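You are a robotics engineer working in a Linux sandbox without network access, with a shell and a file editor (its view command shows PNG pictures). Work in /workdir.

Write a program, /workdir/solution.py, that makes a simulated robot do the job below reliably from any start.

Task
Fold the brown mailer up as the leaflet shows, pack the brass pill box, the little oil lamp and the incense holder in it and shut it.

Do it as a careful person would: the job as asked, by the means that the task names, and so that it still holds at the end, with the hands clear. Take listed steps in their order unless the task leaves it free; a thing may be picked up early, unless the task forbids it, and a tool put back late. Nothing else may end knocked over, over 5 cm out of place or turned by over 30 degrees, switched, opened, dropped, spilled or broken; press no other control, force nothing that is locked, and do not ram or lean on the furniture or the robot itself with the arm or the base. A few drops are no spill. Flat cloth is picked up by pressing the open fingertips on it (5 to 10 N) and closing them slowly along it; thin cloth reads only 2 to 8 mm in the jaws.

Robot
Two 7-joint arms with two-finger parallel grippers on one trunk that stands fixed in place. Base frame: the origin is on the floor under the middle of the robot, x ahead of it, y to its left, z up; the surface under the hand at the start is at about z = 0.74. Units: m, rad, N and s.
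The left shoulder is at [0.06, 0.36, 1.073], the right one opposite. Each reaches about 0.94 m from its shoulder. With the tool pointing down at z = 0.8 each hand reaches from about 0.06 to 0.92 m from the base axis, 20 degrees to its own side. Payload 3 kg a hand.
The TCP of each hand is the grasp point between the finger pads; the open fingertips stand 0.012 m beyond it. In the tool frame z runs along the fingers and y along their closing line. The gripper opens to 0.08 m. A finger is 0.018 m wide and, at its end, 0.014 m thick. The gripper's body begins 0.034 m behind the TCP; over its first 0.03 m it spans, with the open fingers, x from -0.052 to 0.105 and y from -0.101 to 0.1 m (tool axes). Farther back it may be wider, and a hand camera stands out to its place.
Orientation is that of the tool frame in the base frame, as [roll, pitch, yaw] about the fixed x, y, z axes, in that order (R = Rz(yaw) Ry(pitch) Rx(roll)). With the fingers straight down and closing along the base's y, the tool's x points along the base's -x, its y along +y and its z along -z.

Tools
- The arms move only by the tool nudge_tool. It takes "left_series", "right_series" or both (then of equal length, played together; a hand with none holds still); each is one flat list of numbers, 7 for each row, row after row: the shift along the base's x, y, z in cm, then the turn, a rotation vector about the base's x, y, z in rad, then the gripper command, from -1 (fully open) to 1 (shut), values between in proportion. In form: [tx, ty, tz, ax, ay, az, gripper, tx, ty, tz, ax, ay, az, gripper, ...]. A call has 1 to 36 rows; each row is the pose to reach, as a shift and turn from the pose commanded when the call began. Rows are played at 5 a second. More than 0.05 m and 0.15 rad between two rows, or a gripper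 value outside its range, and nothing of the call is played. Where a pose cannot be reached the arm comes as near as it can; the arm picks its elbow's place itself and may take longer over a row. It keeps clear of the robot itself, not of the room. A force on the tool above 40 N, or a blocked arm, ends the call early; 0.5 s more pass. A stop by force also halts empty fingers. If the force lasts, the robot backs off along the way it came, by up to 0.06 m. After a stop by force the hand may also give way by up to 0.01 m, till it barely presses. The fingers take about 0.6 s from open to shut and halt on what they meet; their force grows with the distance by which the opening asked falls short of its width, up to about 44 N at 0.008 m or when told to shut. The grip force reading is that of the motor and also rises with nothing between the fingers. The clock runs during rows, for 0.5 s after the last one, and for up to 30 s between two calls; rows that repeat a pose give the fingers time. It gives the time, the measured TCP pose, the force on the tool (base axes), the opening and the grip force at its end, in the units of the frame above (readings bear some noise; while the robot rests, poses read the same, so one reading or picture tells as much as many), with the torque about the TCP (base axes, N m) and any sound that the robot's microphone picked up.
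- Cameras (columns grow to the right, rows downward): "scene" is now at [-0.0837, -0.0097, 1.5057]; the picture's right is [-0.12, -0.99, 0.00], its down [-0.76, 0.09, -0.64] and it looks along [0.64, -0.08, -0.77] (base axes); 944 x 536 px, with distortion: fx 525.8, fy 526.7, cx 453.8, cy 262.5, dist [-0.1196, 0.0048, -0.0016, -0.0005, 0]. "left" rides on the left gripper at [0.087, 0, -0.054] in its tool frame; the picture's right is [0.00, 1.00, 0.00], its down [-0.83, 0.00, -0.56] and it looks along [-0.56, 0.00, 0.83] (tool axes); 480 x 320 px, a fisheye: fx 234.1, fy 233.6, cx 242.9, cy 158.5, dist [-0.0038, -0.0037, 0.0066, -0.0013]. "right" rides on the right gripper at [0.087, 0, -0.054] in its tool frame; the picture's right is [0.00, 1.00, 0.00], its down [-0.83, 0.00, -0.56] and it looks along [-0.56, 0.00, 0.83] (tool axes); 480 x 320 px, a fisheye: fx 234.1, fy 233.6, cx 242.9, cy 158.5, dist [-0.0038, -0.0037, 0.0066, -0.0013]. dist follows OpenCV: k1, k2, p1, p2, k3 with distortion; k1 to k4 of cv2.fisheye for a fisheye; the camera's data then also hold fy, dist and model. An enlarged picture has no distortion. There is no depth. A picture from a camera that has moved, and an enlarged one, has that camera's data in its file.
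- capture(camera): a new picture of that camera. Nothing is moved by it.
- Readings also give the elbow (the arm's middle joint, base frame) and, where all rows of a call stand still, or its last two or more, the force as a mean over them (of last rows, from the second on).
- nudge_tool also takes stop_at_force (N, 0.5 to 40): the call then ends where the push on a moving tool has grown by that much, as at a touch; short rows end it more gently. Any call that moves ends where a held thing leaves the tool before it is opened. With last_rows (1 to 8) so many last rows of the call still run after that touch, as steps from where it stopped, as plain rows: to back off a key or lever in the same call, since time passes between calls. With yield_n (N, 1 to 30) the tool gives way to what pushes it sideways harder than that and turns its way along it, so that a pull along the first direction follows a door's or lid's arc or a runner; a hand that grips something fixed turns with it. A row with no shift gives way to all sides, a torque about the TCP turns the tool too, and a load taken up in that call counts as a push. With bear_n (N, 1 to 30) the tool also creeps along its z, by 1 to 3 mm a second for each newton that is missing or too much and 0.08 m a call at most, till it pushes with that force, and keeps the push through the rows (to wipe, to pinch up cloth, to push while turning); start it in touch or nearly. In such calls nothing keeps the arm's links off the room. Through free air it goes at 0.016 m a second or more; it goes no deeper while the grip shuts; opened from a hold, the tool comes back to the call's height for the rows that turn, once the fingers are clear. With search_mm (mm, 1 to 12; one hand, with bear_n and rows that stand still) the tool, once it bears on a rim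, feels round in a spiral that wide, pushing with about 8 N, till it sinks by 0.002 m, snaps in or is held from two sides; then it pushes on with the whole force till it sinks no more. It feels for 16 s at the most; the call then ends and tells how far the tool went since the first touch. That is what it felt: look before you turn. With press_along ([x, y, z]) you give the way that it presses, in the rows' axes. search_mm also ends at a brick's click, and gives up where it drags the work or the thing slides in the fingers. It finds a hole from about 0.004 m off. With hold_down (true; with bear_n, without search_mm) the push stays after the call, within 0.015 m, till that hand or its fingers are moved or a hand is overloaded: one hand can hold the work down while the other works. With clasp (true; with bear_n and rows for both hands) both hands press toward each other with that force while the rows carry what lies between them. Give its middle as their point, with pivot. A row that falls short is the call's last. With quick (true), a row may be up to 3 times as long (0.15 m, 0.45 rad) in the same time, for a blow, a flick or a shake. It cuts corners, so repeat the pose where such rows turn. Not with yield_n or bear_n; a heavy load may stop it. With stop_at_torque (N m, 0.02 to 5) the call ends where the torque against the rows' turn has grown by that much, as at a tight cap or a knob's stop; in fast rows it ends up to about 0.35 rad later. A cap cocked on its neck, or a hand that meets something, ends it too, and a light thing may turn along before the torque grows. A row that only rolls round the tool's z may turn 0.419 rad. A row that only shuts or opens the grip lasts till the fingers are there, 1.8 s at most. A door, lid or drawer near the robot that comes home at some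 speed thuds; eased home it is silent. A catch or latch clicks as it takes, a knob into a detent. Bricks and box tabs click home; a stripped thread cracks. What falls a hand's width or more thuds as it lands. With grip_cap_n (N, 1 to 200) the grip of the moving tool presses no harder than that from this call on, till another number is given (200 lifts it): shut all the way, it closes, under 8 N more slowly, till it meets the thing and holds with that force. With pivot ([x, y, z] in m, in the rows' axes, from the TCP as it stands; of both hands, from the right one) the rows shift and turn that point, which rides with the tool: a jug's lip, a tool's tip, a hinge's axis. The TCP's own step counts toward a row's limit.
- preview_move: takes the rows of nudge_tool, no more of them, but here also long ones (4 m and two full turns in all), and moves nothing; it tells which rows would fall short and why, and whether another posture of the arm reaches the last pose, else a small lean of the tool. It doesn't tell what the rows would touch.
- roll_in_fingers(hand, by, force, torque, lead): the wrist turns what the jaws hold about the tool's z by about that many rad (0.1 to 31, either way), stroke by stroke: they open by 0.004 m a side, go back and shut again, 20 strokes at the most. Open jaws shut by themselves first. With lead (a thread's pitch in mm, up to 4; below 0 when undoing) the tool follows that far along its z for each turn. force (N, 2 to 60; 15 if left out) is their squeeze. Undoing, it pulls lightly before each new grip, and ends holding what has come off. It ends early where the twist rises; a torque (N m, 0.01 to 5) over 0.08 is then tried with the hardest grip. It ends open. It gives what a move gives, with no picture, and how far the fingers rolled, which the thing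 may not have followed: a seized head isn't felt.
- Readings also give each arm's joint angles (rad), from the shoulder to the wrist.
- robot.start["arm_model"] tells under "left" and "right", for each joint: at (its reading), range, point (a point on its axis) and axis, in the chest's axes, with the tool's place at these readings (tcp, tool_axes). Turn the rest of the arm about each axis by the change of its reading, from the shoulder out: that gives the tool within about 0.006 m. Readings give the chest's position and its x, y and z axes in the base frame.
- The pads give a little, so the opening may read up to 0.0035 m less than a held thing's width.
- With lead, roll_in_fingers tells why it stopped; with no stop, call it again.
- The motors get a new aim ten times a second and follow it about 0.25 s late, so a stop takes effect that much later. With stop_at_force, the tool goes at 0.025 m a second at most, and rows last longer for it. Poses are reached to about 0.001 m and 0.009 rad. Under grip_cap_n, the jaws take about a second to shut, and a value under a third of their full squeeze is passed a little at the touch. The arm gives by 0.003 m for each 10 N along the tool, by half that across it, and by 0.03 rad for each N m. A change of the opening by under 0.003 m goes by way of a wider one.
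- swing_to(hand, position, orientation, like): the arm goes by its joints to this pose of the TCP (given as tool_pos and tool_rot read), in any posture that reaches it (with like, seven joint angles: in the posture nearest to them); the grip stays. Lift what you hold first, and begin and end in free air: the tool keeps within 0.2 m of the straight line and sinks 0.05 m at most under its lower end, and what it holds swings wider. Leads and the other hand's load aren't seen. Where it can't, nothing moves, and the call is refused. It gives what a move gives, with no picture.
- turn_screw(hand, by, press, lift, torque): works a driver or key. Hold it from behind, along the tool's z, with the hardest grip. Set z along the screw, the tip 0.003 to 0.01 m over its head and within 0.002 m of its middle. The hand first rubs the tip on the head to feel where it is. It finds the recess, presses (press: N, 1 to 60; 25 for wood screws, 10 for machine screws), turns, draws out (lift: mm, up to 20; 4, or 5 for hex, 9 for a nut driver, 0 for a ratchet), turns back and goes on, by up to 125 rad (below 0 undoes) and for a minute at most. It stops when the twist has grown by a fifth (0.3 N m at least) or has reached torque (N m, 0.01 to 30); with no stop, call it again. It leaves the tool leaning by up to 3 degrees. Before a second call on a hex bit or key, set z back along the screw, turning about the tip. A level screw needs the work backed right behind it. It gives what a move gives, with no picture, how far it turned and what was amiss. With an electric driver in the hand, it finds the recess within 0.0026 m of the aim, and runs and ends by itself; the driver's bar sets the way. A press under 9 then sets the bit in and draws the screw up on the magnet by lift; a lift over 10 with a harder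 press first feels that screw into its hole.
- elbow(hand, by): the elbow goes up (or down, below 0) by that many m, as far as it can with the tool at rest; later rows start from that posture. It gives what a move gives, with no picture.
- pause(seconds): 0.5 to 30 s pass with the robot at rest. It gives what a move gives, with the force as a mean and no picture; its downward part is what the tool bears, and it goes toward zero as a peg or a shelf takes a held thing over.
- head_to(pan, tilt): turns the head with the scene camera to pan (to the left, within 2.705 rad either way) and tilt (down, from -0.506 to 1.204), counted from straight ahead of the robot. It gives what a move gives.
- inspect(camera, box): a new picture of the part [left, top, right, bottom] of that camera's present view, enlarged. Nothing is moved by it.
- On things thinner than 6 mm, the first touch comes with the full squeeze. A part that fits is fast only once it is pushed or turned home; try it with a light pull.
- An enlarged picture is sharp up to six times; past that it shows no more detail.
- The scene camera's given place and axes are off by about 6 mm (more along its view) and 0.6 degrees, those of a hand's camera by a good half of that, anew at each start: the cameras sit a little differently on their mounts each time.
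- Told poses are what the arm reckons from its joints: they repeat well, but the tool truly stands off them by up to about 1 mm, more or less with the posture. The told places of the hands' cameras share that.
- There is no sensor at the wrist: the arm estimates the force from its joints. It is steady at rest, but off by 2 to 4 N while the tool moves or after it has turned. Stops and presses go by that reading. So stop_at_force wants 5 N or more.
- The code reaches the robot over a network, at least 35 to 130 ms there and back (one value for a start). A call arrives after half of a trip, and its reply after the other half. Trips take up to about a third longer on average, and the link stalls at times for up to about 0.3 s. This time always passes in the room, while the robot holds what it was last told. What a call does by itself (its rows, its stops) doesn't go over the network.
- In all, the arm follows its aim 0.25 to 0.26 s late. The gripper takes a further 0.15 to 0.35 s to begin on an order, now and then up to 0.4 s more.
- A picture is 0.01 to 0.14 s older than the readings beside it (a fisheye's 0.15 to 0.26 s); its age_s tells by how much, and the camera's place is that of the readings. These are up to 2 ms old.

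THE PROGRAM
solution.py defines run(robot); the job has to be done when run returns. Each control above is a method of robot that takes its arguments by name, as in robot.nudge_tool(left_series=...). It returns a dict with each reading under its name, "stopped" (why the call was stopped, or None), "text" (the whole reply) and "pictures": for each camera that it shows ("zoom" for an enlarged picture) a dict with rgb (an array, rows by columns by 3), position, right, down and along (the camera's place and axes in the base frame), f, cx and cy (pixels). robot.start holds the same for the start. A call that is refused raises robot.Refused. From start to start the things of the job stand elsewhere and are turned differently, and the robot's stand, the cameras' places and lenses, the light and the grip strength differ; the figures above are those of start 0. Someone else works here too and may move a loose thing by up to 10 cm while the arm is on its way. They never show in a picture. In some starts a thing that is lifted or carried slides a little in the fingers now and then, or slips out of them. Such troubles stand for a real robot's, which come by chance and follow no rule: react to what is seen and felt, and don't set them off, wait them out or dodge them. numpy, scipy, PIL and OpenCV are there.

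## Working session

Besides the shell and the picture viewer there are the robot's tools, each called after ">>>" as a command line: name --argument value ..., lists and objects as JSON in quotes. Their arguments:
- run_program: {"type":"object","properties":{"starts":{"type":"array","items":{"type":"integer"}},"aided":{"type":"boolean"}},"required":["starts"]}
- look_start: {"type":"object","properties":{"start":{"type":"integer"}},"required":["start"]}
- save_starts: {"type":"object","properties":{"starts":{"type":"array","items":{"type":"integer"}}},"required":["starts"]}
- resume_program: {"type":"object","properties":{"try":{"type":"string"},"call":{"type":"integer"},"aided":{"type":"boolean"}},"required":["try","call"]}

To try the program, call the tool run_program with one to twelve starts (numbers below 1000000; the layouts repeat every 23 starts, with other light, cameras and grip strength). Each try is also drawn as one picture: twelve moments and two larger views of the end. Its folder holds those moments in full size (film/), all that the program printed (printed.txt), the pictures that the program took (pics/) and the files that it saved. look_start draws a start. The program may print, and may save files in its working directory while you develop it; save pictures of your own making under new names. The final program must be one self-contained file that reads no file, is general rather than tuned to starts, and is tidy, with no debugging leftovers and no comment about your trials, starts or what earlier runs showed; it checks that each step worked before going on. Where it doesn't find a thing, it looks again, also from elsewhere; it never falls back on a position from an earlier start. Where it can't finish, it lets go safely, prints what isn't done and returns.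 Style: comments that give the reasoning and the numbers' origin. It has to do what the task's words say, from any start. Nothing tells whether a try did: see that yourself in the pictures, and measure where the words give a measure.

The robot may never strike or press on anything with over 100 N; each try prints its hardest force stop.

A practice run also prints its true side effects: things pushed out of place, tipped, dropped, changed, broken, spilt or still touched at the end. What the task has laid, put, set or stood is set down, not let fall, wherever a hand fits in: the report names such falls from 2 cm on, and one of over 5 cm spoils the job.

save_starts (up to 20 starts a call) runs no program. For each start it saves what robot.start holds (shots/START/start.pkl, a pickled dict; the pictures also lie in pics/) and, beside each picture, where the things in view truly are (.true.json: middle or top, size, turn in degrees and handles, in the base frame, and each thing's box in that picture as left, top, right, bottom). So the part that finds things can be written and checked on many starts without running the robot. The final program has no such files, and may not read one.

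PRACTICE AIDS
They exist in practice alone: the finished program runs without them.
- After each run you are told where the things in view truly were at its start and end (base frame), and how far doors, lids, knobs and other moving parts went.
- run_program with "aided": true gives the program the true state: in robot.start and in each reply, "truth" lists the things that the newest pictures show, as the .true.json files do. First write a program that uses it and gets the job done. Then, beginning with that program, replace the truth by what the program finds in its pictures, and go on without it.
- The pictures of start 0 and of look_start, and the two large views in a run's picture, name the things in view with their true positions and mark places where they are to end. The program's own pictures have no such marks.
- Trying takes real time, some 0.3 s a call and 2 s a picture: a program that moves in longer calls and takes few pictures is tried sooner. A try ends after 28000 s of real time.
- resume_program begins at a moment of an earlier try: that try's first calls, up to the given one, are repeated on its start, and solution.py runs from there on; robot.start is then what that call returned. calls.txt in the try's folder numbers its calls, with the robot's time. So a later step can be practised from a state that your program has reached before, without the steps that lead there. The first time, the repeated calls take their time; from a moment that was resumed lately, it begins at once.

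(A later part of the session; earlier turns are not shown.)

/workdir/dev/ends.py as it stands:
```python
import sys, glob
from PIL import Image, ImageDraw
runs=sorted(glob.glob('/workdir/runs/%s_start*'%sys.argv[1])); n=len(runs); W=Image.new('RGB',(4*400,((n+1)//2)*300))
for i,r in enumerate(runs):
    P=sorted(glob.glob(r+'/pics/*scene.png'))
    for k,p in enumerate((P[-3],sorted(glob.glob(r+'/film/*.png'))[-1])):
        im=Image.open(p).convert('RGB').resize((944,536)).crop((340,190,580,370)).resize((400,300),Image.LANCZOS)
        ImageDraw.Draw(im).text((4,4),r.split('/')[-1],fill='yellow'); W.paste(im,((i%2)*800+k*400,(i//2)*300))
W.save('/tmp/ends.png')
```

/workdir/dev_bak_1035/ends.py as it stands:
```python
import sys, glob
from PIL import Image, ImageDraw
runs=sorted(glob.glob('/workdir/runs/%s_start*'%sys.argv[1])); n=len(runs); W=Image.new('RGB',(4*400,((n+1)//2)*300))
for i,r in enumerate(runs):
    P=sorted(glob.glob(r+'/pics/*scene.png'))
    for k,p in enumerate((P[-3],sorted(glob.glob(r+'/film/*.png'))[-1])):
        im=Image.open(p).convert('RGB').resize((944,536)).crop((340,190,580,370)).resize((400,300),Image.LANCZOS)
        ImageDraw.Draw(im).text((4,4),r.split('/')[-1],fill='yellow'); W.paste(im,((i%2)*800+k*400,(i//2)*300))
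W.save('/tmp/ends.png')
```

```bash
cd /workdir && python dev/ends.py 068 && cmp solution.py dev/final_068.py && echo same && cat runs/068_start106/printed.txt && cat runs/068_start106/calls.txt | tail -40
```

```text
same
trying again: a pose is out of reach
Gave up: the mailer is not to be seen in the shape that it should have - not done: lining up the blank, the front wall, the back wall, the ears, the right wall, the left wall, packing, the wings, the flap, shutting the lid
12 24.3 s nudge_tool
13 25.3 s nudge_tool
14 27.3 s nudge_tool
15 28.4 s nudge_tool
16 32.2 s nudge_tool
17 32.2 s capture
18 35.5 s nudge_tool
19 35.6 s capture
20 38.4 s nudge_tool
21 38.5 s capture
22 41.3 s nudge_tool
23 42.9 s nudge_tool
24 46.5 s nudge_tool
25 48.1 s nudge_tool
26 50.1 s nudge_tool
27 51.1 s nudge_tool
28 53.0 s nudge_tool
29 54.2 s nudge_tool
30 57.5 s nudge_tool
31 57.6 s capture
32 62.5 s nudge_tool
33 62.6 s capture
34 65.3 s nudge_tool
35 65.3 s capture
36 69.2 s nudge_tool
37 71.2 s nudge_tool
38 72.8 s nudge_tool
39 74.3 s nudge_tool
40 76.5 s nudge_tool
41 80.0 s swing_to
42 83.0 s swing_to
43 83.1 s capture
44 85.6 s head_to
45 85.7 s capture
46 88.4 s head_to
47 88.5 s capture
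48 91.9 s nudge_tool
49 93.5 s nudge_tool
50 95.0 s nudge_tool
51 96.7 s nudge_tool
```

View /tmp/ends.png

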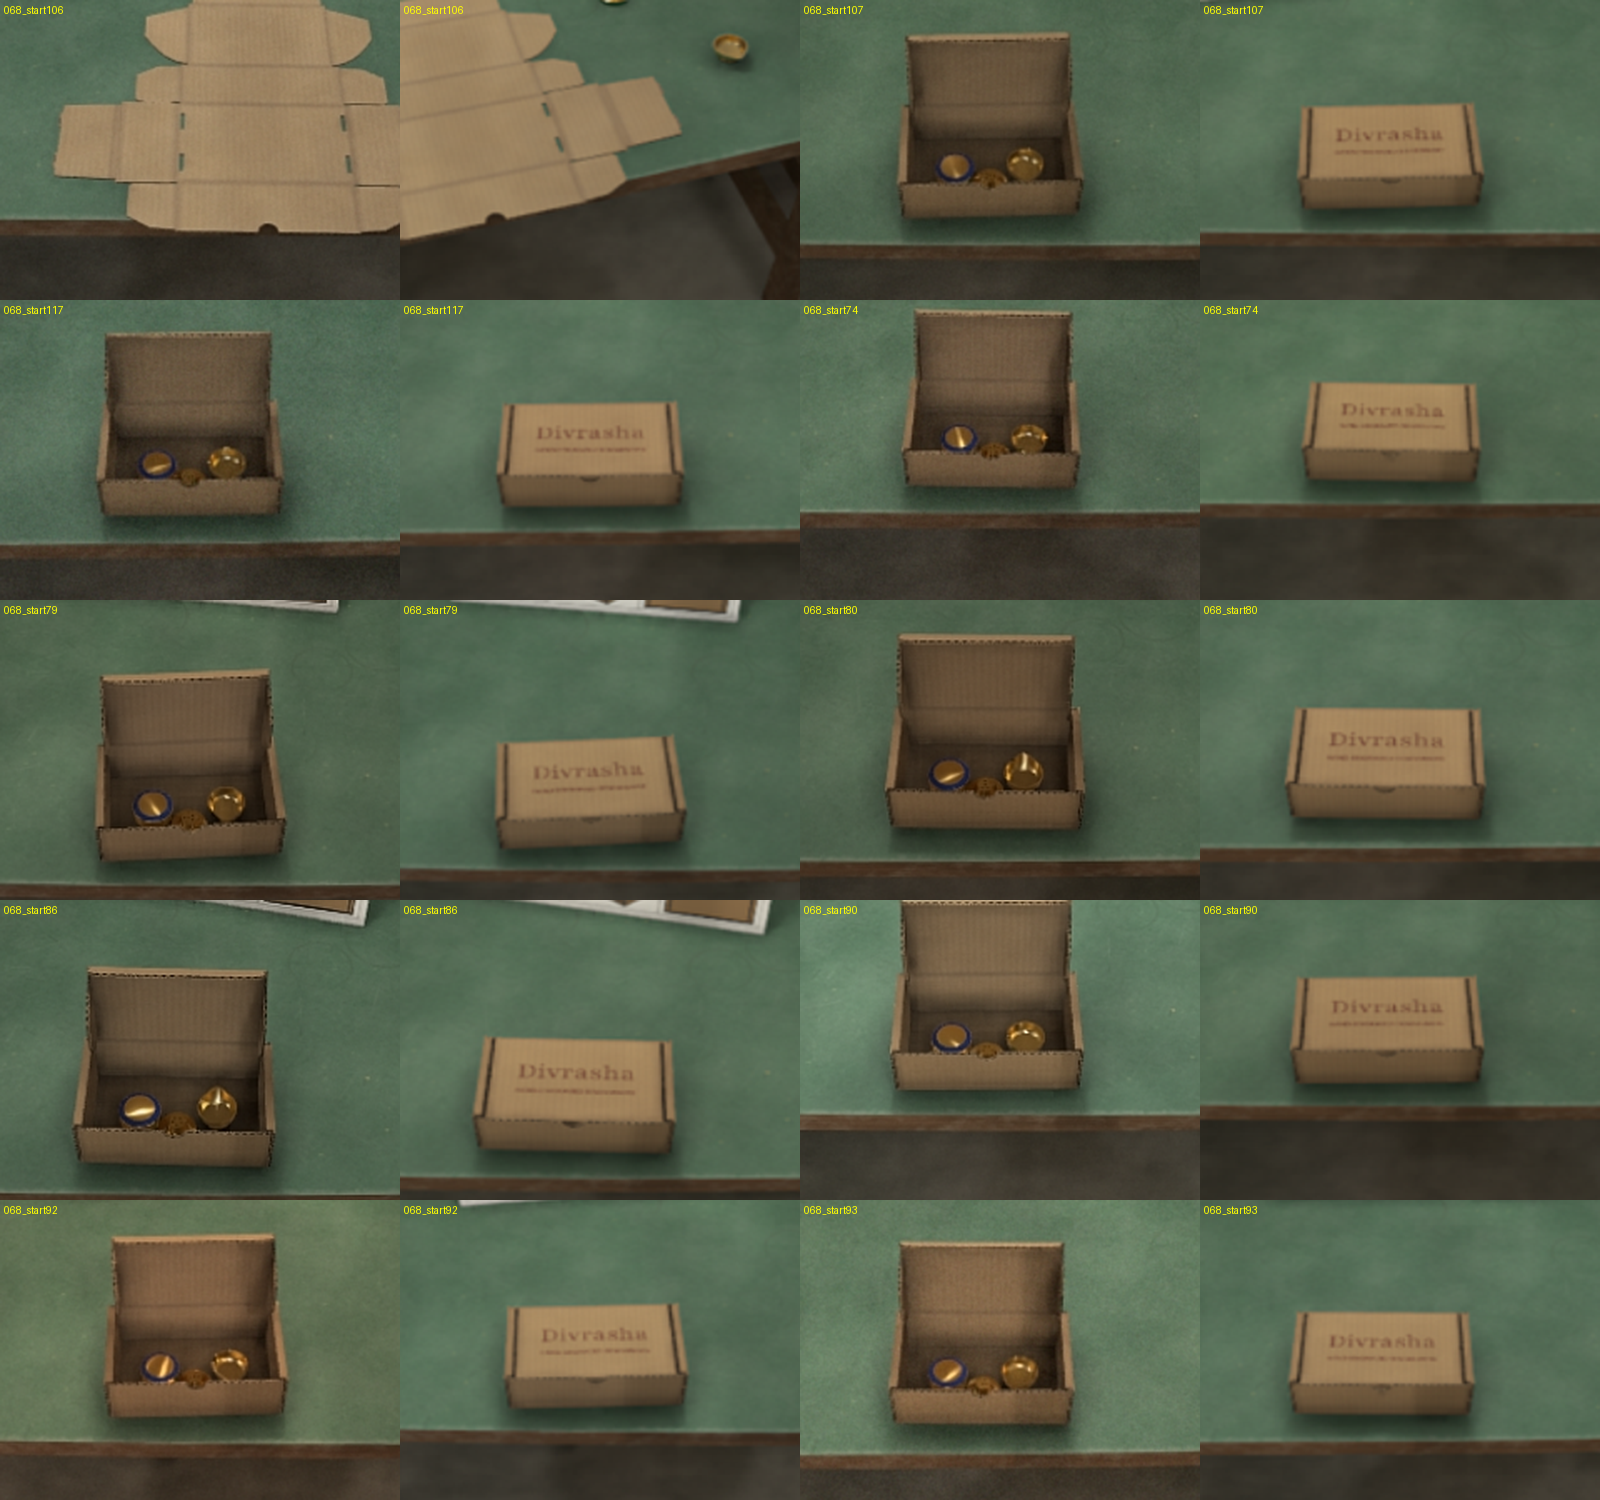

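```bash
cd /workdir && cp -r dev dev_bak_1230 && ls runs/068_start106 runs/068_start106/pics && python dev/replay.py runs/068_start106 2>&1 | tail -30; cat dev/replay.py | head -60
```

```text
runs/068_start106:
calls.txt
film
film.png
pics
printed.txt
solution.py

runs/068_start106/pics:
000_left.json
000_left.png
000_right.json
000_right.png
000_scene.json
000_scene.png
003_scene.json
003_scene.png
006_right.json
006_right.png
008_right.json
008_right.png
021_scene.json
021_scene.png
023_left.json
023_left.png
026_left.json
026_left.png
038_scene.json
038_scene.png
040_left.json
040_left.png
043_left.json
043_left.png
054_scene.json
054_scene.png
056_scene.json
056_scene.png
058_scene.json
058_scene.png
== lining up the blank
003_scene.png 0.5447 -0.0821 -1.0 share 0.83
003_scene.png 0.5479 -0.0824 -1.0 share 0.82
021_scene.png 0.5479 -0.0824 -1.0 share 0.81
038_scene.png 0.5480 -0.0824 -1.0 share 0.82
END AssertionError(('left', 'runs/068_start106/pics/054_scene.png'))
camera error 0.0 0.0 0.0 0.003455467151212887
walls [[0.1189, -0.0571], [0.092, -0.2452]]
"""Replay a run's pictures through its own solution.py: prints the box frames that it believed."""
import sys, json, glob, pickle, inspect, numpy as np, cv2
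run_dir=sys.argv[1]
exec(open(sys.argv[2] if len(sys.argv)>2 else run_dir+'/solution.py').read())
def load(f):
    d=json.load(open(f[:-4]+'.json')); d['rgb']=cv2.imread(f)[...,::-1].copy()
    for k in ('position','right','down','along'): d[k]=np.array(d[k])
    return d
pics=[p for p in sorted(glob.glob(run_dir+'/pics/*.png')) if '/000_' not in p]
class Rb:
    start=pickle.load(open('/workdir/shots/7/start.pkl','rb'))
    class Refused(Exception): pass
    last=''
    def capture(self,camera):
        p=pics.pop(0); assert camera in p,(camera,p); self.last=p.split('/')[-1]
        return {'pictures':{camera:load(p)}}
    def head_to(self,pan,tilt): return dict(J.reading,**{'head pan, tilt':(pan,tilt)})
    def swing_to(self,**k): return J.reading
class Mock(Job):
    def width(self,side):
        f=inspect.currentframe().f_back
        return f.f_locals['width'] if f.f_code.co_name=='pick_up' else 0.003
    def position(self,side): return self.goal[side][0] if side in self.goal else Job.position(self,side)
    def play(self, paths, step=0.035, **o):
        for s,r in self.rows(paths,step).items(): self.goal[s]=r[-1]
        self.reading=dict(self.reading,text='click click')
    def match(self,free):
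        b,f,s=Job.match(self,free)
        print(self.robot.last,'%.4f %.4f %.1f share %.2f'%(b.x,b.y,b.yaw,s),*('%s=%.0f'%(n,f[n]) for n in free)); return b,f,s
    def calibrate(self,known):
        print('    calibrate by %.1f %.1f %.1f'%((known.x-self.box.x)*1e3,(known.y-self.box.y)*1e3,known.yaw-self.box.yaw)); Job.calibrate(self,known)
        if hasattr(self,'draw_plan') and 'draw_plan' not in open(run_dir+'/solution.py').read(): pics.pop(0)
    def look_from_left(self,*n):
        Job.look_from_left(self,*n); print('    left',[self.folds[k] for k in n])
J=Mock(Rb())
for name,step in J.steps():
    print('==',name)
    try: step()
    except (Failed,IndexError,AssertionError) as e: print('END',repr(e)); break
e=J.camera_error; print('camera error',e.x,e.y,e.yaw,getattr(J,'camera_rise',None)); print('walls',J.box.to_base([[0,0.095,0],[0,-0.095,0]])[:,:2].round(4).tolist())
```

```bash
cd /workdir && wc -l solution.py && sed -n 1,420p solution.py
```

```text
1272 solution.py
"""Fold a roll-end mailer from its flat blank, pack three brass things in it and shut it.

The mailer is modelled as flat panels on creases. Its silhouette, matched against the green table,
tells where it lies and how far each panel is folded; all moves are made in the mailer's own frame.
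Lengths are in m. Angles are in degrees, except for the robot's joints and head.
"""
import re
from contextlib import suppress
from functools import partial

import cv2
import numpy as np
from scipy.ndimage import map_coordinates
from scipy.optimize import least_squares
from scipy.spatial.transform import Rotation

LEFT, RIGHT = 1, -1                      # a side is the sign of y (or v) on that side
HAND = {LEFT: "left", RIGHT: "right"}
UP = np.array([0.0, 0.0, 1.0])
TABLE = 0.74                             # height of the table top
OPEN, SHUT = 0.08, 0.0                   # gripper openings
TIP = 0.012                              # the fingertips stand this far beyond the TCP
FINGER_WIDTH, FINGER_THICK = 0.018, 0.0135
HAND_CAMERA = np.array([0.087, 0, -0.054])   # in the tool frame
PILL_BOX, LAMP, HOLDER = "pill box", "oil lamp", "incense holder"


class Failed(Exception):
    """A step did not work and cannot be repeated."""


class Stopped(Failed):
    """A move ended early or missed what it was after."""


def turn(axis, degrees):
    """Rotation matrix about axis 'u', 'v' or 'z' (the first, second, third axis)."""
    return Rotation.from_rotvec(np.eye(3)["uvz".index(axis)] * np.radians(degrees)).as_matrix()


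def upright(heading):
    """Tool axes with the fingers straight down and the hand camera toward this heading."""
    return turn("z", heading) @ np.diag([1.0, -1.0, -1.0])


def aim(side, heading, back=0, out=0):
    """Tool axes for the hand of this side. The heading of its camera counts from straight ahead
    (0) over the hand's own side (90) to the robot (180); the wrist leans by back degrees away
    from the robot and by out degrees to its own side."""
    return turn("u", -side * out) @ turn("v", back) @ upright(side * heading)


def tip_corners(R, width):
    """The outer corners of both fingertips, from the TCP."""
    half = width / 2 + FINGER_THICK
    return np.array([[x * FINGER_WIDTH / 2, y * half, TIP] for x in (-1, 1) for y in (-1, 1)]) @ R.T


def standing(R, width, u, v, z):
    """TCP at which the lowest edge of the fingertips is at (u, v, z)."""
    corners = tip_corners(R, width)
    lowest = corners[corners[:, 2] < corners[:, 2].min() + 1e-4].mean(0)
    return np.array([u, v, z]) - lowest


class Frame:
    """A frame that lies on the table: u runs away from the robot, v to its left."""

    def __init__(self, x=0.0, y=0.0, yaw=0.0):
        self.x, self.y, self.yaw = float(x), float(y), float(yaw)
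        self.origin, self.axes = np.array([x, y, TABLE]), turn("z", yaw)

    def to_base(self, points):
        return self.origin + np.asarray(points, float) @ self.axes.T

    def from_base(self, points):
        return (np.asarray(points, float) - self.origin) @ self.axes

    def toward(self, other, share):
        return Frame(*(a + share * (b - a) for a, b in ((self.x, other.x), (self.y, other.y), (self.yaw, other.yaw))))

    def near(self, other, distance, degrees):
        return np.linalg.norm(self.origin - other.origin) < distance and abs(self.yaw - other.yaw) < degrees


STAY = (None, None, None)                # a way point is (TCP, tool axes, opening); None keeps


class Arms:
    """Plays way points as rows of nudge_tool and keeps track of what was commanded."""

    def __init__(self, robot):
        self.robot, self.reading = robot, robot.start
        self.goal = {}
        self.pressing = set()            # sides whose hand bears on the work
        for side in HAND:
            self.resync(side, self.width(side))

    def position(self, side):
        return np.array(self.reading[HAND[side] + "_tool_pos"])

    def axes(self, side):
        return Rotation.from_euler("xyz", self.reading[HAND[side] + "_tool_rot"]).as_matrix()

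    def width(self, side):
        return self.reading[HAND[side] + "_gripper_width"]

    def force(self, side):
        name = HAND[side]
        return np.array(self.reading.get(name + "_mean force", self.reading[name + "_contact_force"]))

    def resync(self, side, width):
        self.goal[side] = (self.position(side), self.axes(side), width)

    @staticmethod
    def split(side, R):
        """Tool axes as a lean (rotation vector) and a heading. The heading is unwrapped so that
        turning from one to another never passes the stop of the last joint."""
        axis = np.cross(-UP, R[:, 2])
        lean = axis / max(np.linalg.norm(axis), 1e-9) * np.arccos(np.clip(-R[2, 2], -1, 1))
        x = Rotation.from_rotvec(-lean).apply(R[:, 0])
        return lean, side * ((side * np.degrees(np.arctan2(x[1], x[0])) + 60) % 360 - 60)

    def rows(self, paths, step):
        """Cut the way points of one or both hands into equally many short rows."""
        now = {side: self.goal[side] for side in paths}
        rows = {side: [] for side in paths}
        for i in range(max(map(len, paths.values()))):
            legs, count = {}, 1
            for side, path in paths.items():
                point = path[min(i, len(path) - 1)]
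                end = tuple(old if new is None else new for old, new in zip(now[side], point))
                a, b = ((p, *self.split(side, R), w) for p, R, w in (now[side], end))
                angle = np.linalg.norm(b[1] - a[1]) + np.radians(abs(b[2] - a[2]))
                # nudge_tool allows 0.15 rad a row
                count = max(count, int(np.ceil(max(np.linalg.norm(b[0] - a[0]) / step, angle / 0.14))))
                legs[side], now[side] = (a, b), end
            for side, (a, b) in legs.items():
                for t in np.arange(1, count + 1) / count:
                    p, lean, heading, w = (x + t * (y - x) for x, y in zip(a, b))
                    rows[side].append((p, Rotation.from_rotvec(lean).as_matrix() @ upright(heading), w))
        return rows

    def play(self, paths, step=0.035, **options):
        """Move along {side: way points} in the base frame."""
        # A hand that gets no rows slowly lets its push fade, so one that presses always gets some.
        paths = {**{side: [STAY] for side in self.pressing}, **paths}
        rows = self.rows(paths, step)
        for first in range(0, len(next(iter(rows.values()))), 36):
            series = {}
            for side, all_rows in rows.items():
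                p0, R0, _ = self.goal[side]
                series[HAND[side] + "_series"] = [
                    float(number) for p, R, w in all_rows[first:first + 36]
                    for number in (*(p - p0) * 100, *Rotation.from_matrix(R @ R0.T).as_rotvec(),
                                   np.clip(1 - 2 * w / OPEN, -1, 1))]
            self.reading = self.robot.nudge_tool(**series, **options)
            why = self.reading["stopped"] or "out of reach" in self.reading["text"] and "a pose is out of reach"
            last = re.match(r"stopped in row (\d+)", why or "")
            for side, all_rows in rows.items():
                self.goal[side] = all_rows[first:first + (int(last[1]) if last else 36)][-1]
                if why:
                    self.resync(side, self.goal[side][2])
            if why:
                raise Stopped(why)


# The mailer, measured in pictures and by touch. Its frame has the origin on the table under the
# middle of the floor; u runs from the front wall to the lid.
CARD = 0.003
HALF_DEPTH, HALF_WIDTH, WALL = 0.0565, 0.0983, 0.063
EAR_HINGE, EAR_EDGE, PANEL_EDGE = 0.095, 0.148, 0.23
LID_HINGE, FLAP_HINGE, WING_HINGE, WING_EDGE = 0.1192, 0.229, 0.088, 0.142


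def rectangle(u0, u1, v0, v1):
    return [(u0, v0), (u1, v0), (u1, v1), (u0, v1)]


def blank_panels():
    """{panel: (the panel it hangs on, a point of its crease, the crease's direction, outline)}"""
    panels = {
        "floor": (None, (0, 0), (0, 0), rectangle(-HALF_DEPTH, HALF_DEPTH, -HALF_WIDTH, HALF_WIDTH)),
        "front wall": ("floor", (-HALF_DEPTH, 0), (0, 1), rectangle(-HALF_DEPTH - WALL, -HALF_DEPTH, -EAR_HINGE, EAR_HINGE)),
        "back wall": ("floor", (HALF_DEPTH, 0), (0, -1), rectangle(HALF_DEPTH, LID_HINGE, -EAR_HINGE, EAR_HINGE)),
        "lid": ("back wall", (LID_HINGE, 0), (0, -1), rectangle(LID_HINGE, FLAP_HINGE, -WING_HINGE, WING_HINGE)),
        "flap": ("lid", (FLAP_HINGE, 0), (0, -1), [(FLAP_HINGE, -0.083), (0.273, -0.083), (0.287, -0.068),
                                                   (0.287, 0.068), (0.273, 0.083), (FLAP_HINGE, 0.083)])}
    ear = [(0.06, EAR_HINGE), (0.06, EAR_EDGE), (0.102, EAR_EDGE), (0.116, 0.125), (0.117, EAR_HINGE)]
    inner = [(-0.0545, 0.1681), (0.0545, 0.1681), (0.051, PANEL_EDGE), (-0.051, PANEL_EDGE)]
    wing = [(0.122, WING_HINGE), (0.125, 0.101), (0.135, 0.116), (0.15, 0.13), (0.17, WING_EDGE),
            (0.205, WING_EDGE), (0.224, WING_HINGE)]
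    for side, hand in HAND.items():
        for name, parent, outline in (
                ("front ear", "front wall", [(-u, v) for u, v in ear]), ("back ear", "back wall", ear),
                ("wing", "lid", wing), ("side wall", "floor", rectangle(-0.058, 0.058, HALF_WIDTH, 0.1614)),
                ("wall top", hand + " side wall", rectangle(-0.055, 0.055, 0.1614, 0.1681)),
                ("inner wall", hand + " wall top", inner)):
            panels[hand + " " + name] = (parent, (0, side * outline[0][1]), (side, 0), [(u, side * v) for u, v in outline])
    return panels


PANELS = blank_panels()


def placements(folds):
    """{panel: (rotation, shift)} from the flat blank to the mailer with these folds (degrees).
    A "size" among the folds enlarges the whole by that many percent."""
    placed = {None: (np.eye(3) * (1 + folds.get("size", 0) / 100), np.zeros(3))}
    for name, (parent, point, direction, _) in PANELS.items():
        bend = Rotation.from_rotvec(np.array([*direction, 0]) * np.radians(folds.get(name, 0))).as_matrix()
        crease, (R, shift) = np.array([*point, CARD / 2]), placed[parent]
        placed[name] = R @ bend, shift + R @ (crease - bend @ crease)
    return placed


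def project(picture, points):
    """Pixels of points of the base frame, by OpenCV's lens models."""
    axes = np.array([picture["right"], picture["down"], picture["along"]])
    x, y, z = np.moveaxis((points - picture["position"]) @ axes.T, -1, 0)
    k, r = picture["dist"], np.hypot(x, y) + 1e-9
    angle = np.arctan2(r, z)
    if picture["model"] == "fisheye":
        scale = angle * np.polyval([*k[::-1], 1], angle ** 2) / r
        x, y = x * scale, y * scale
    else:
        x, y, r2 = x / z, y / z, (r / z) ** 2
        scale = np.polyval([k[4], k[1], k[0], 1], r2)
        x, y = (x * scale + 2 * k[2] * x * y + k[3] * (r2 + 2 * x * x),
                y * scale + 2 * k[3] * x * y + k[2] * (r2 + 2 * y * y))
    pixels = np.stack([picture["f"] * x + picture["cx"], picture["fy"] * y + picture["cy"]], -1)
    # Beyond about 1 rad from the axis the polynomials no longer describe the lenses.
    return np.where(angle[..., None] < 1.0, pixels, -10).astype(np.float32)


class Plan:
    """A picture redrawn as a map of a level plane, with x along its columns and y along its rows.
    Whatever stands above the plane lies on the map like a shadow cast from the camera."""

    def __init__(self, picture, low, high, pixel, height=0.0):
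        self.low, self.pixel, self.z = np.array(low, float), pixel, TABLE + height
        self.camera = np.array(picture["position"])
        self.grid = np.stack(np.meshgrid(*(np.arange(a, b, pixel) for a, b in zip(low, high))), -1)
        pixels = project(picture, np.dstack([self.grid, np.full(self.grid.shape[:2], self.z)]))
        rgb = cv2.GaussianBlur(picture["rgb"].astype(np.float32), (0, 0), 0.6)
        red, green, blue = np.moveaxis(cv2.remap(rgb, pixels, None, cv2.INTER_LINEAR), -1, 0)
        # Shares of the brightness do not change in shadow. Green leads by about 0.08 on the table,
        # by 0 on the white arms and by -0.07 on card and brass; a colour cast shifts all alike.
        total = red + green + blue + 20
        lead = np.minimum(green - red, green - blue) / total
        level = np.median(lead[lead > 0.035]) if (lead > 0.035).any() else 0.08
        self.brown = np.clip(np.maximum((level - lead) / 0.15, (total - 600) / 100), 0, 1).astype(np.float32)   # glare too
        self.table, self.red = self.brown < 0.3, red
        self.blue = (blue - np.maximum(red, green)) / total > 0.06

    def pixels(self, xy):
        return (np.asarray(xy) - self.low) / self.pixel

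    def sample(self, image, xy):
        at = self.pixels(xy)
        return map_coordinates(image.astype(np.float32), [at[..., 1], at[..., 0]], order=1)

    def drop(self, image, xy, step):
        """How much the image falls from xy - step to xy + step."""
        return self.sample(image, xy - step) - self.sample(image, xy + step)

    def shadow(self, points):
        """Where these points lie on the map; what is higher than the camera lies far out."""
        rays = points - self.camera
        return self.camera[:2] + rays[..., :2] * (self.z - self.camera[2]) / np.minimum(rays[..., 2:], -0.01)

    def lifted(self, xy, height):
        """Where a point at this height above the table is whose shadow lies at xy."""
        return self.camera[:2] + (xy - self.camera[:2]) * (self.camera[2] - TABLE - height) / (self.camera[2] - self.z)

    def fill(self, outlines):
        mask = np.zeros(self.table.shape, np.uint8)
        for outline in outlines:
            cv2.fillPoly(mask, [np.round(self.pixels(outline) * 16).astype(np.int32)], 1, shift=4)
        return mask > 0

    def distance(self, mask):
        """Every pixel's distance from the mask."""
        return cv2.distanceTransform((~mask).astype(np.uint8), cv2.DIST_L2, 5) * self.pixel

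    def blobs(self, mask, thinnest):
        """The connected parts of the mask that are at least this thick."""
        core = self.distance(~mask) > thinnest / 2
        count, labels = cv2.connectedComponents((self.distance(core) <= thinnest / 2).astype(np.uint8))
        return [labels == i for i in range(1, count)]

    def faces(self, frame, folds):
        """The shadows of both faces of every panel: {(panel, face): outline}."""
        placed, faces = placements(folds), {}
        for name, (*_, outline) in PANELS.items():
            R, shift = placed[name]
            for z in (0, CARD):
                faces[name, z] = self.shadow(frame.to_base(np.array([(*p, z) for p in outline]) @ R.T + shift))
        return faces

    def silhouette(self, frame, folds):
        return self.fill(self.faces(frame, folds).values())

    def table_top(self):
        """The outline of the table: the hull of all large green areas."""
        green = [self.grid[blob] for blob in self.blobs(self.table, 0.04)]
        return cv2.convexHull(np.vstack(green).astype(np.float32))[:, 0] if green else None

    def front_edge(self):
        """The table's front edge as (x at y = 0, slope); the card that hangs over it is an outlier."""
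        green = np.any(self.blobs(self.table, 0.01), axis=0)
        rows = np.flatnonzero(green.any(1) & (abs(self.grid[:, 0, 1]) < 0.45))
        x, y = self.grid[rows, green[rows].argmax(1)].T
        return least_squares(lambda q: q[0] + q[1] * y - x + self.pixel / 2, [np.percentile(x, 30), 0],
                             loss="cauchy", f_scale=0.002).x

    def evidence(self, ground):
        """On the ground 1 for card and -1 for bare table; 0 for all else."""
        return (ground * np.where(self.table, -1, self.brown > 0.7)).astype(np.float32)

    def best_folds(self, ground, frame, folds, names):
        """The folds with those named set, in turn, to the angles whose silhouette fits best.
        Where the silhouette can't tell angles apart, the given one stands."""
        evidence = self.evidence(ground)
        for name in names:
            given = folds.get(name, 0)
            tries = [{**folds, name: angle} for angle in (given, *range(-12, 97, 6))]
            folds = max(tries, key=lambda f: evidence[self.silhouette(frame, f)].sum() - abs(f[name] - given))
        return folds

    def search(self, ground, frame, folds, turns, reach):
        """The frame within reach, and turned by one of these angles, whose silhouette fits best."""
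        margin, best = int(reach / self.pixel), (-np.inf, frame)
        evidence = np.pad(self.evidence(ground), margin)
        for angle in turns:
            mask = self.silhouette(Frame(frame.x, frame.y, frame.yaw + angle), folds).astype(np.uint8)
            left, top, width, height = cv2.boundingRect(mask)
            window = evidence[top:top + height + 2 * margin, left:left + width + 2 * margin]
            scores = cv2.matchTemplate(window, mask[top:top + height, left:left + width].astype(np.float32), cv2.TM_CCORR)
            _, score, _, at = cv2.minMaxLoc(scores)
            if score > best[0]:
                best = score, Frame(*(frame.origin[:2] + (np.array(at) - margin) * self.pixel), frame.yaw + angle)
        return best[1]

    def fit(self, frame, folds, free=()):
        """Refine the frame and the free folds, so that the silhouette lies on the steps from card
        to table. Returns both and the share of the silhouette's rim that lies on such a step."""
        def model(q):
            return Frame(*q[:3]), {**folds, **dict(zip(free, q[3:]))}

        def rim(q):
            """Ten points on each edge of each face, and their edges' directions."""
            corners = list(self.faces(*model(q)).values())
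            start, edge = np.vstack(corners), np.vstack([np.roll(c, -1, 0) - c for c in corners])
            return (start[:, None] + np.linspace(0.08, 0.92, 10)[:, None] * edge[:, None]).reshape(-1, 2), edge.repeat(10, 0)
        guess = q = np.array([frame.x, frame.y, frame.yaw, *(folds.get(name, 0) for name in free)])
        for reach in (0.02, 0.012, 0.006):
            points, edges = rim(q)
            length = np.linalg.norm(edges, axis=1) + 1e-9
            normals = edges[:, ::-1] * [1, -1] / length[:, None]
            inside = self.silhouette(*model(q))
            ahead, behind = (self.sample(inside, points + s * 1.5 * self.pixel * normals) > 0.5 for s in (1, -1))
            on_rim = np.flatnonzero(ahead != behind)
            outward = (normals * np.where(behind, 1, -1)[:, None])[on_rim]
            offsets = np.arange(-reach, reach, 0.0005)
            lines = points[on_rim, None] + offsets[:, None] * outward[:, None]
            drop = self.drop(self.brown, lines, 0.004 * outward[:, None])      # an edge is blurred over some 8 mm
            by_peak = abs(offsets - offsets[drop.argmax(1), None]) < 0.004
            peak = np.maximum(drop - 0.8 * drop.max(1, keepdims=True), 0) * by_peak + 1e-9
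            steps = points[on_rim] + ((peak @ offsets) / peak.sum(1))[:, None] * outward
            found = drop.max(1) > 0.45

            def misses(q):
                return ((rim(q)[0][on_rim] - steps) * outward).sum(1)
            # Long edges count for more. A weak pull toward the guess settles what no edge shows.
            weights = found * np.sqrt(length[on_rim] / 0.1)
            scale = np.array([0.001, 0.001, 0.5] + [1] * len(free))
            q = least_squares(lambda q: np.r_[weights * misses(q), 2e-5 * (q - guess) / scale], q,
                              loss="cauchy", f_scale=reach / 6, x_scale=scale).x
            q[3:] = np.clip(q[3:], guess[3:] - 12, guess[3:] + 12)
        return (*model(q), np.average(found & (abs(misses(q)) < 0.004), weights=length[on_rim]))

    def clutter(self, ground, card):
        """The large things on the ground, apart from the card, with a margin."""
        large = self.blobs(ground & ~self.table & (self.distance(card) > 0.02), 0.07)
        return self.distance(np.any(large + [np.zeros_like(card)], axis=0)) < 0.02

    def things(self, ground, card):
        """Middles of the small brass things on the ground, apart from the card."""
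        places = []
        for blob in self.blobs(ground & ~self.table & (self.distance(card) > 0.006), 0.012):
            # A thing covers some 15 to 25 square cm, or less where the card hides it.
            if 0.0005 < blob.sum() * self.pixel ** 2 < 0.004 and np.mean(self.brown[blob] > 0.7) > 0.3:
                places.append(self.lifted(self.grid[blob].mean(0), 0.013))
        return places

    def identify(self, xy):
        """From a close view: (which thing is near xy, its middle, the heading of its spout or None).
        The pill box has a blue ring 19 mm up, the lamp's rim is 21 mm up and the holder's base 9."""
        ring = self.grid[self.blue & (np.linalg.norm(self.grid - xy, axis=-1) < 0.035)]
        if len(ring) * self.pixel ** 2 > 0.00015:
            return PILL_BOX, self.lifted(np.array(cv2.minEnclosingCircle(ring.astype(np.float32))[0]), 0.019), None
        # The walls of the other two look green, so what is not green is the rim seen from above.
        # Glare spreads beyond it, so the rim is taken where the red falls most steeply.
        angles, radii = np.radians(np.arange(0, 360, 5)), np.arange(0.012, 0.04, 0.00025)
        rays = np.c_[np.cos(angles), np.sin(angles)]
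        for _ in range(2):
            lines = xy + radii[:, None] * rays[:, None]
            outside = self.sample(self.brown, lines) < 0.35
            ends = outside.any(1)
            if ends.mean() < 0.6:
                return None
            drop = self.drop(self.red, lines, 0.001 * rays[:, None])
            drop *= abs(radii - radii[outside.argmax(1), None] + 0.002) < 0.005
            rim = (xy + radii[drop.argmax(1), None] * rays)[ends]
            circle = least_squares(lambda q: np.linalg.norm(rim - q[:2], axis=1) - q[2], [*xy, 0.02],
                                   loss="cauchy", f_scale=0.0005)
            xy = circle.x[:2]
        bulge = np.maximum(circle.fun - 0.002, 0)
        if np.count_nonzero(bulge) >= 4 and circle.x[2] > 0.0205:      # the lamp's radius is 22 mm, the holder's 19
```

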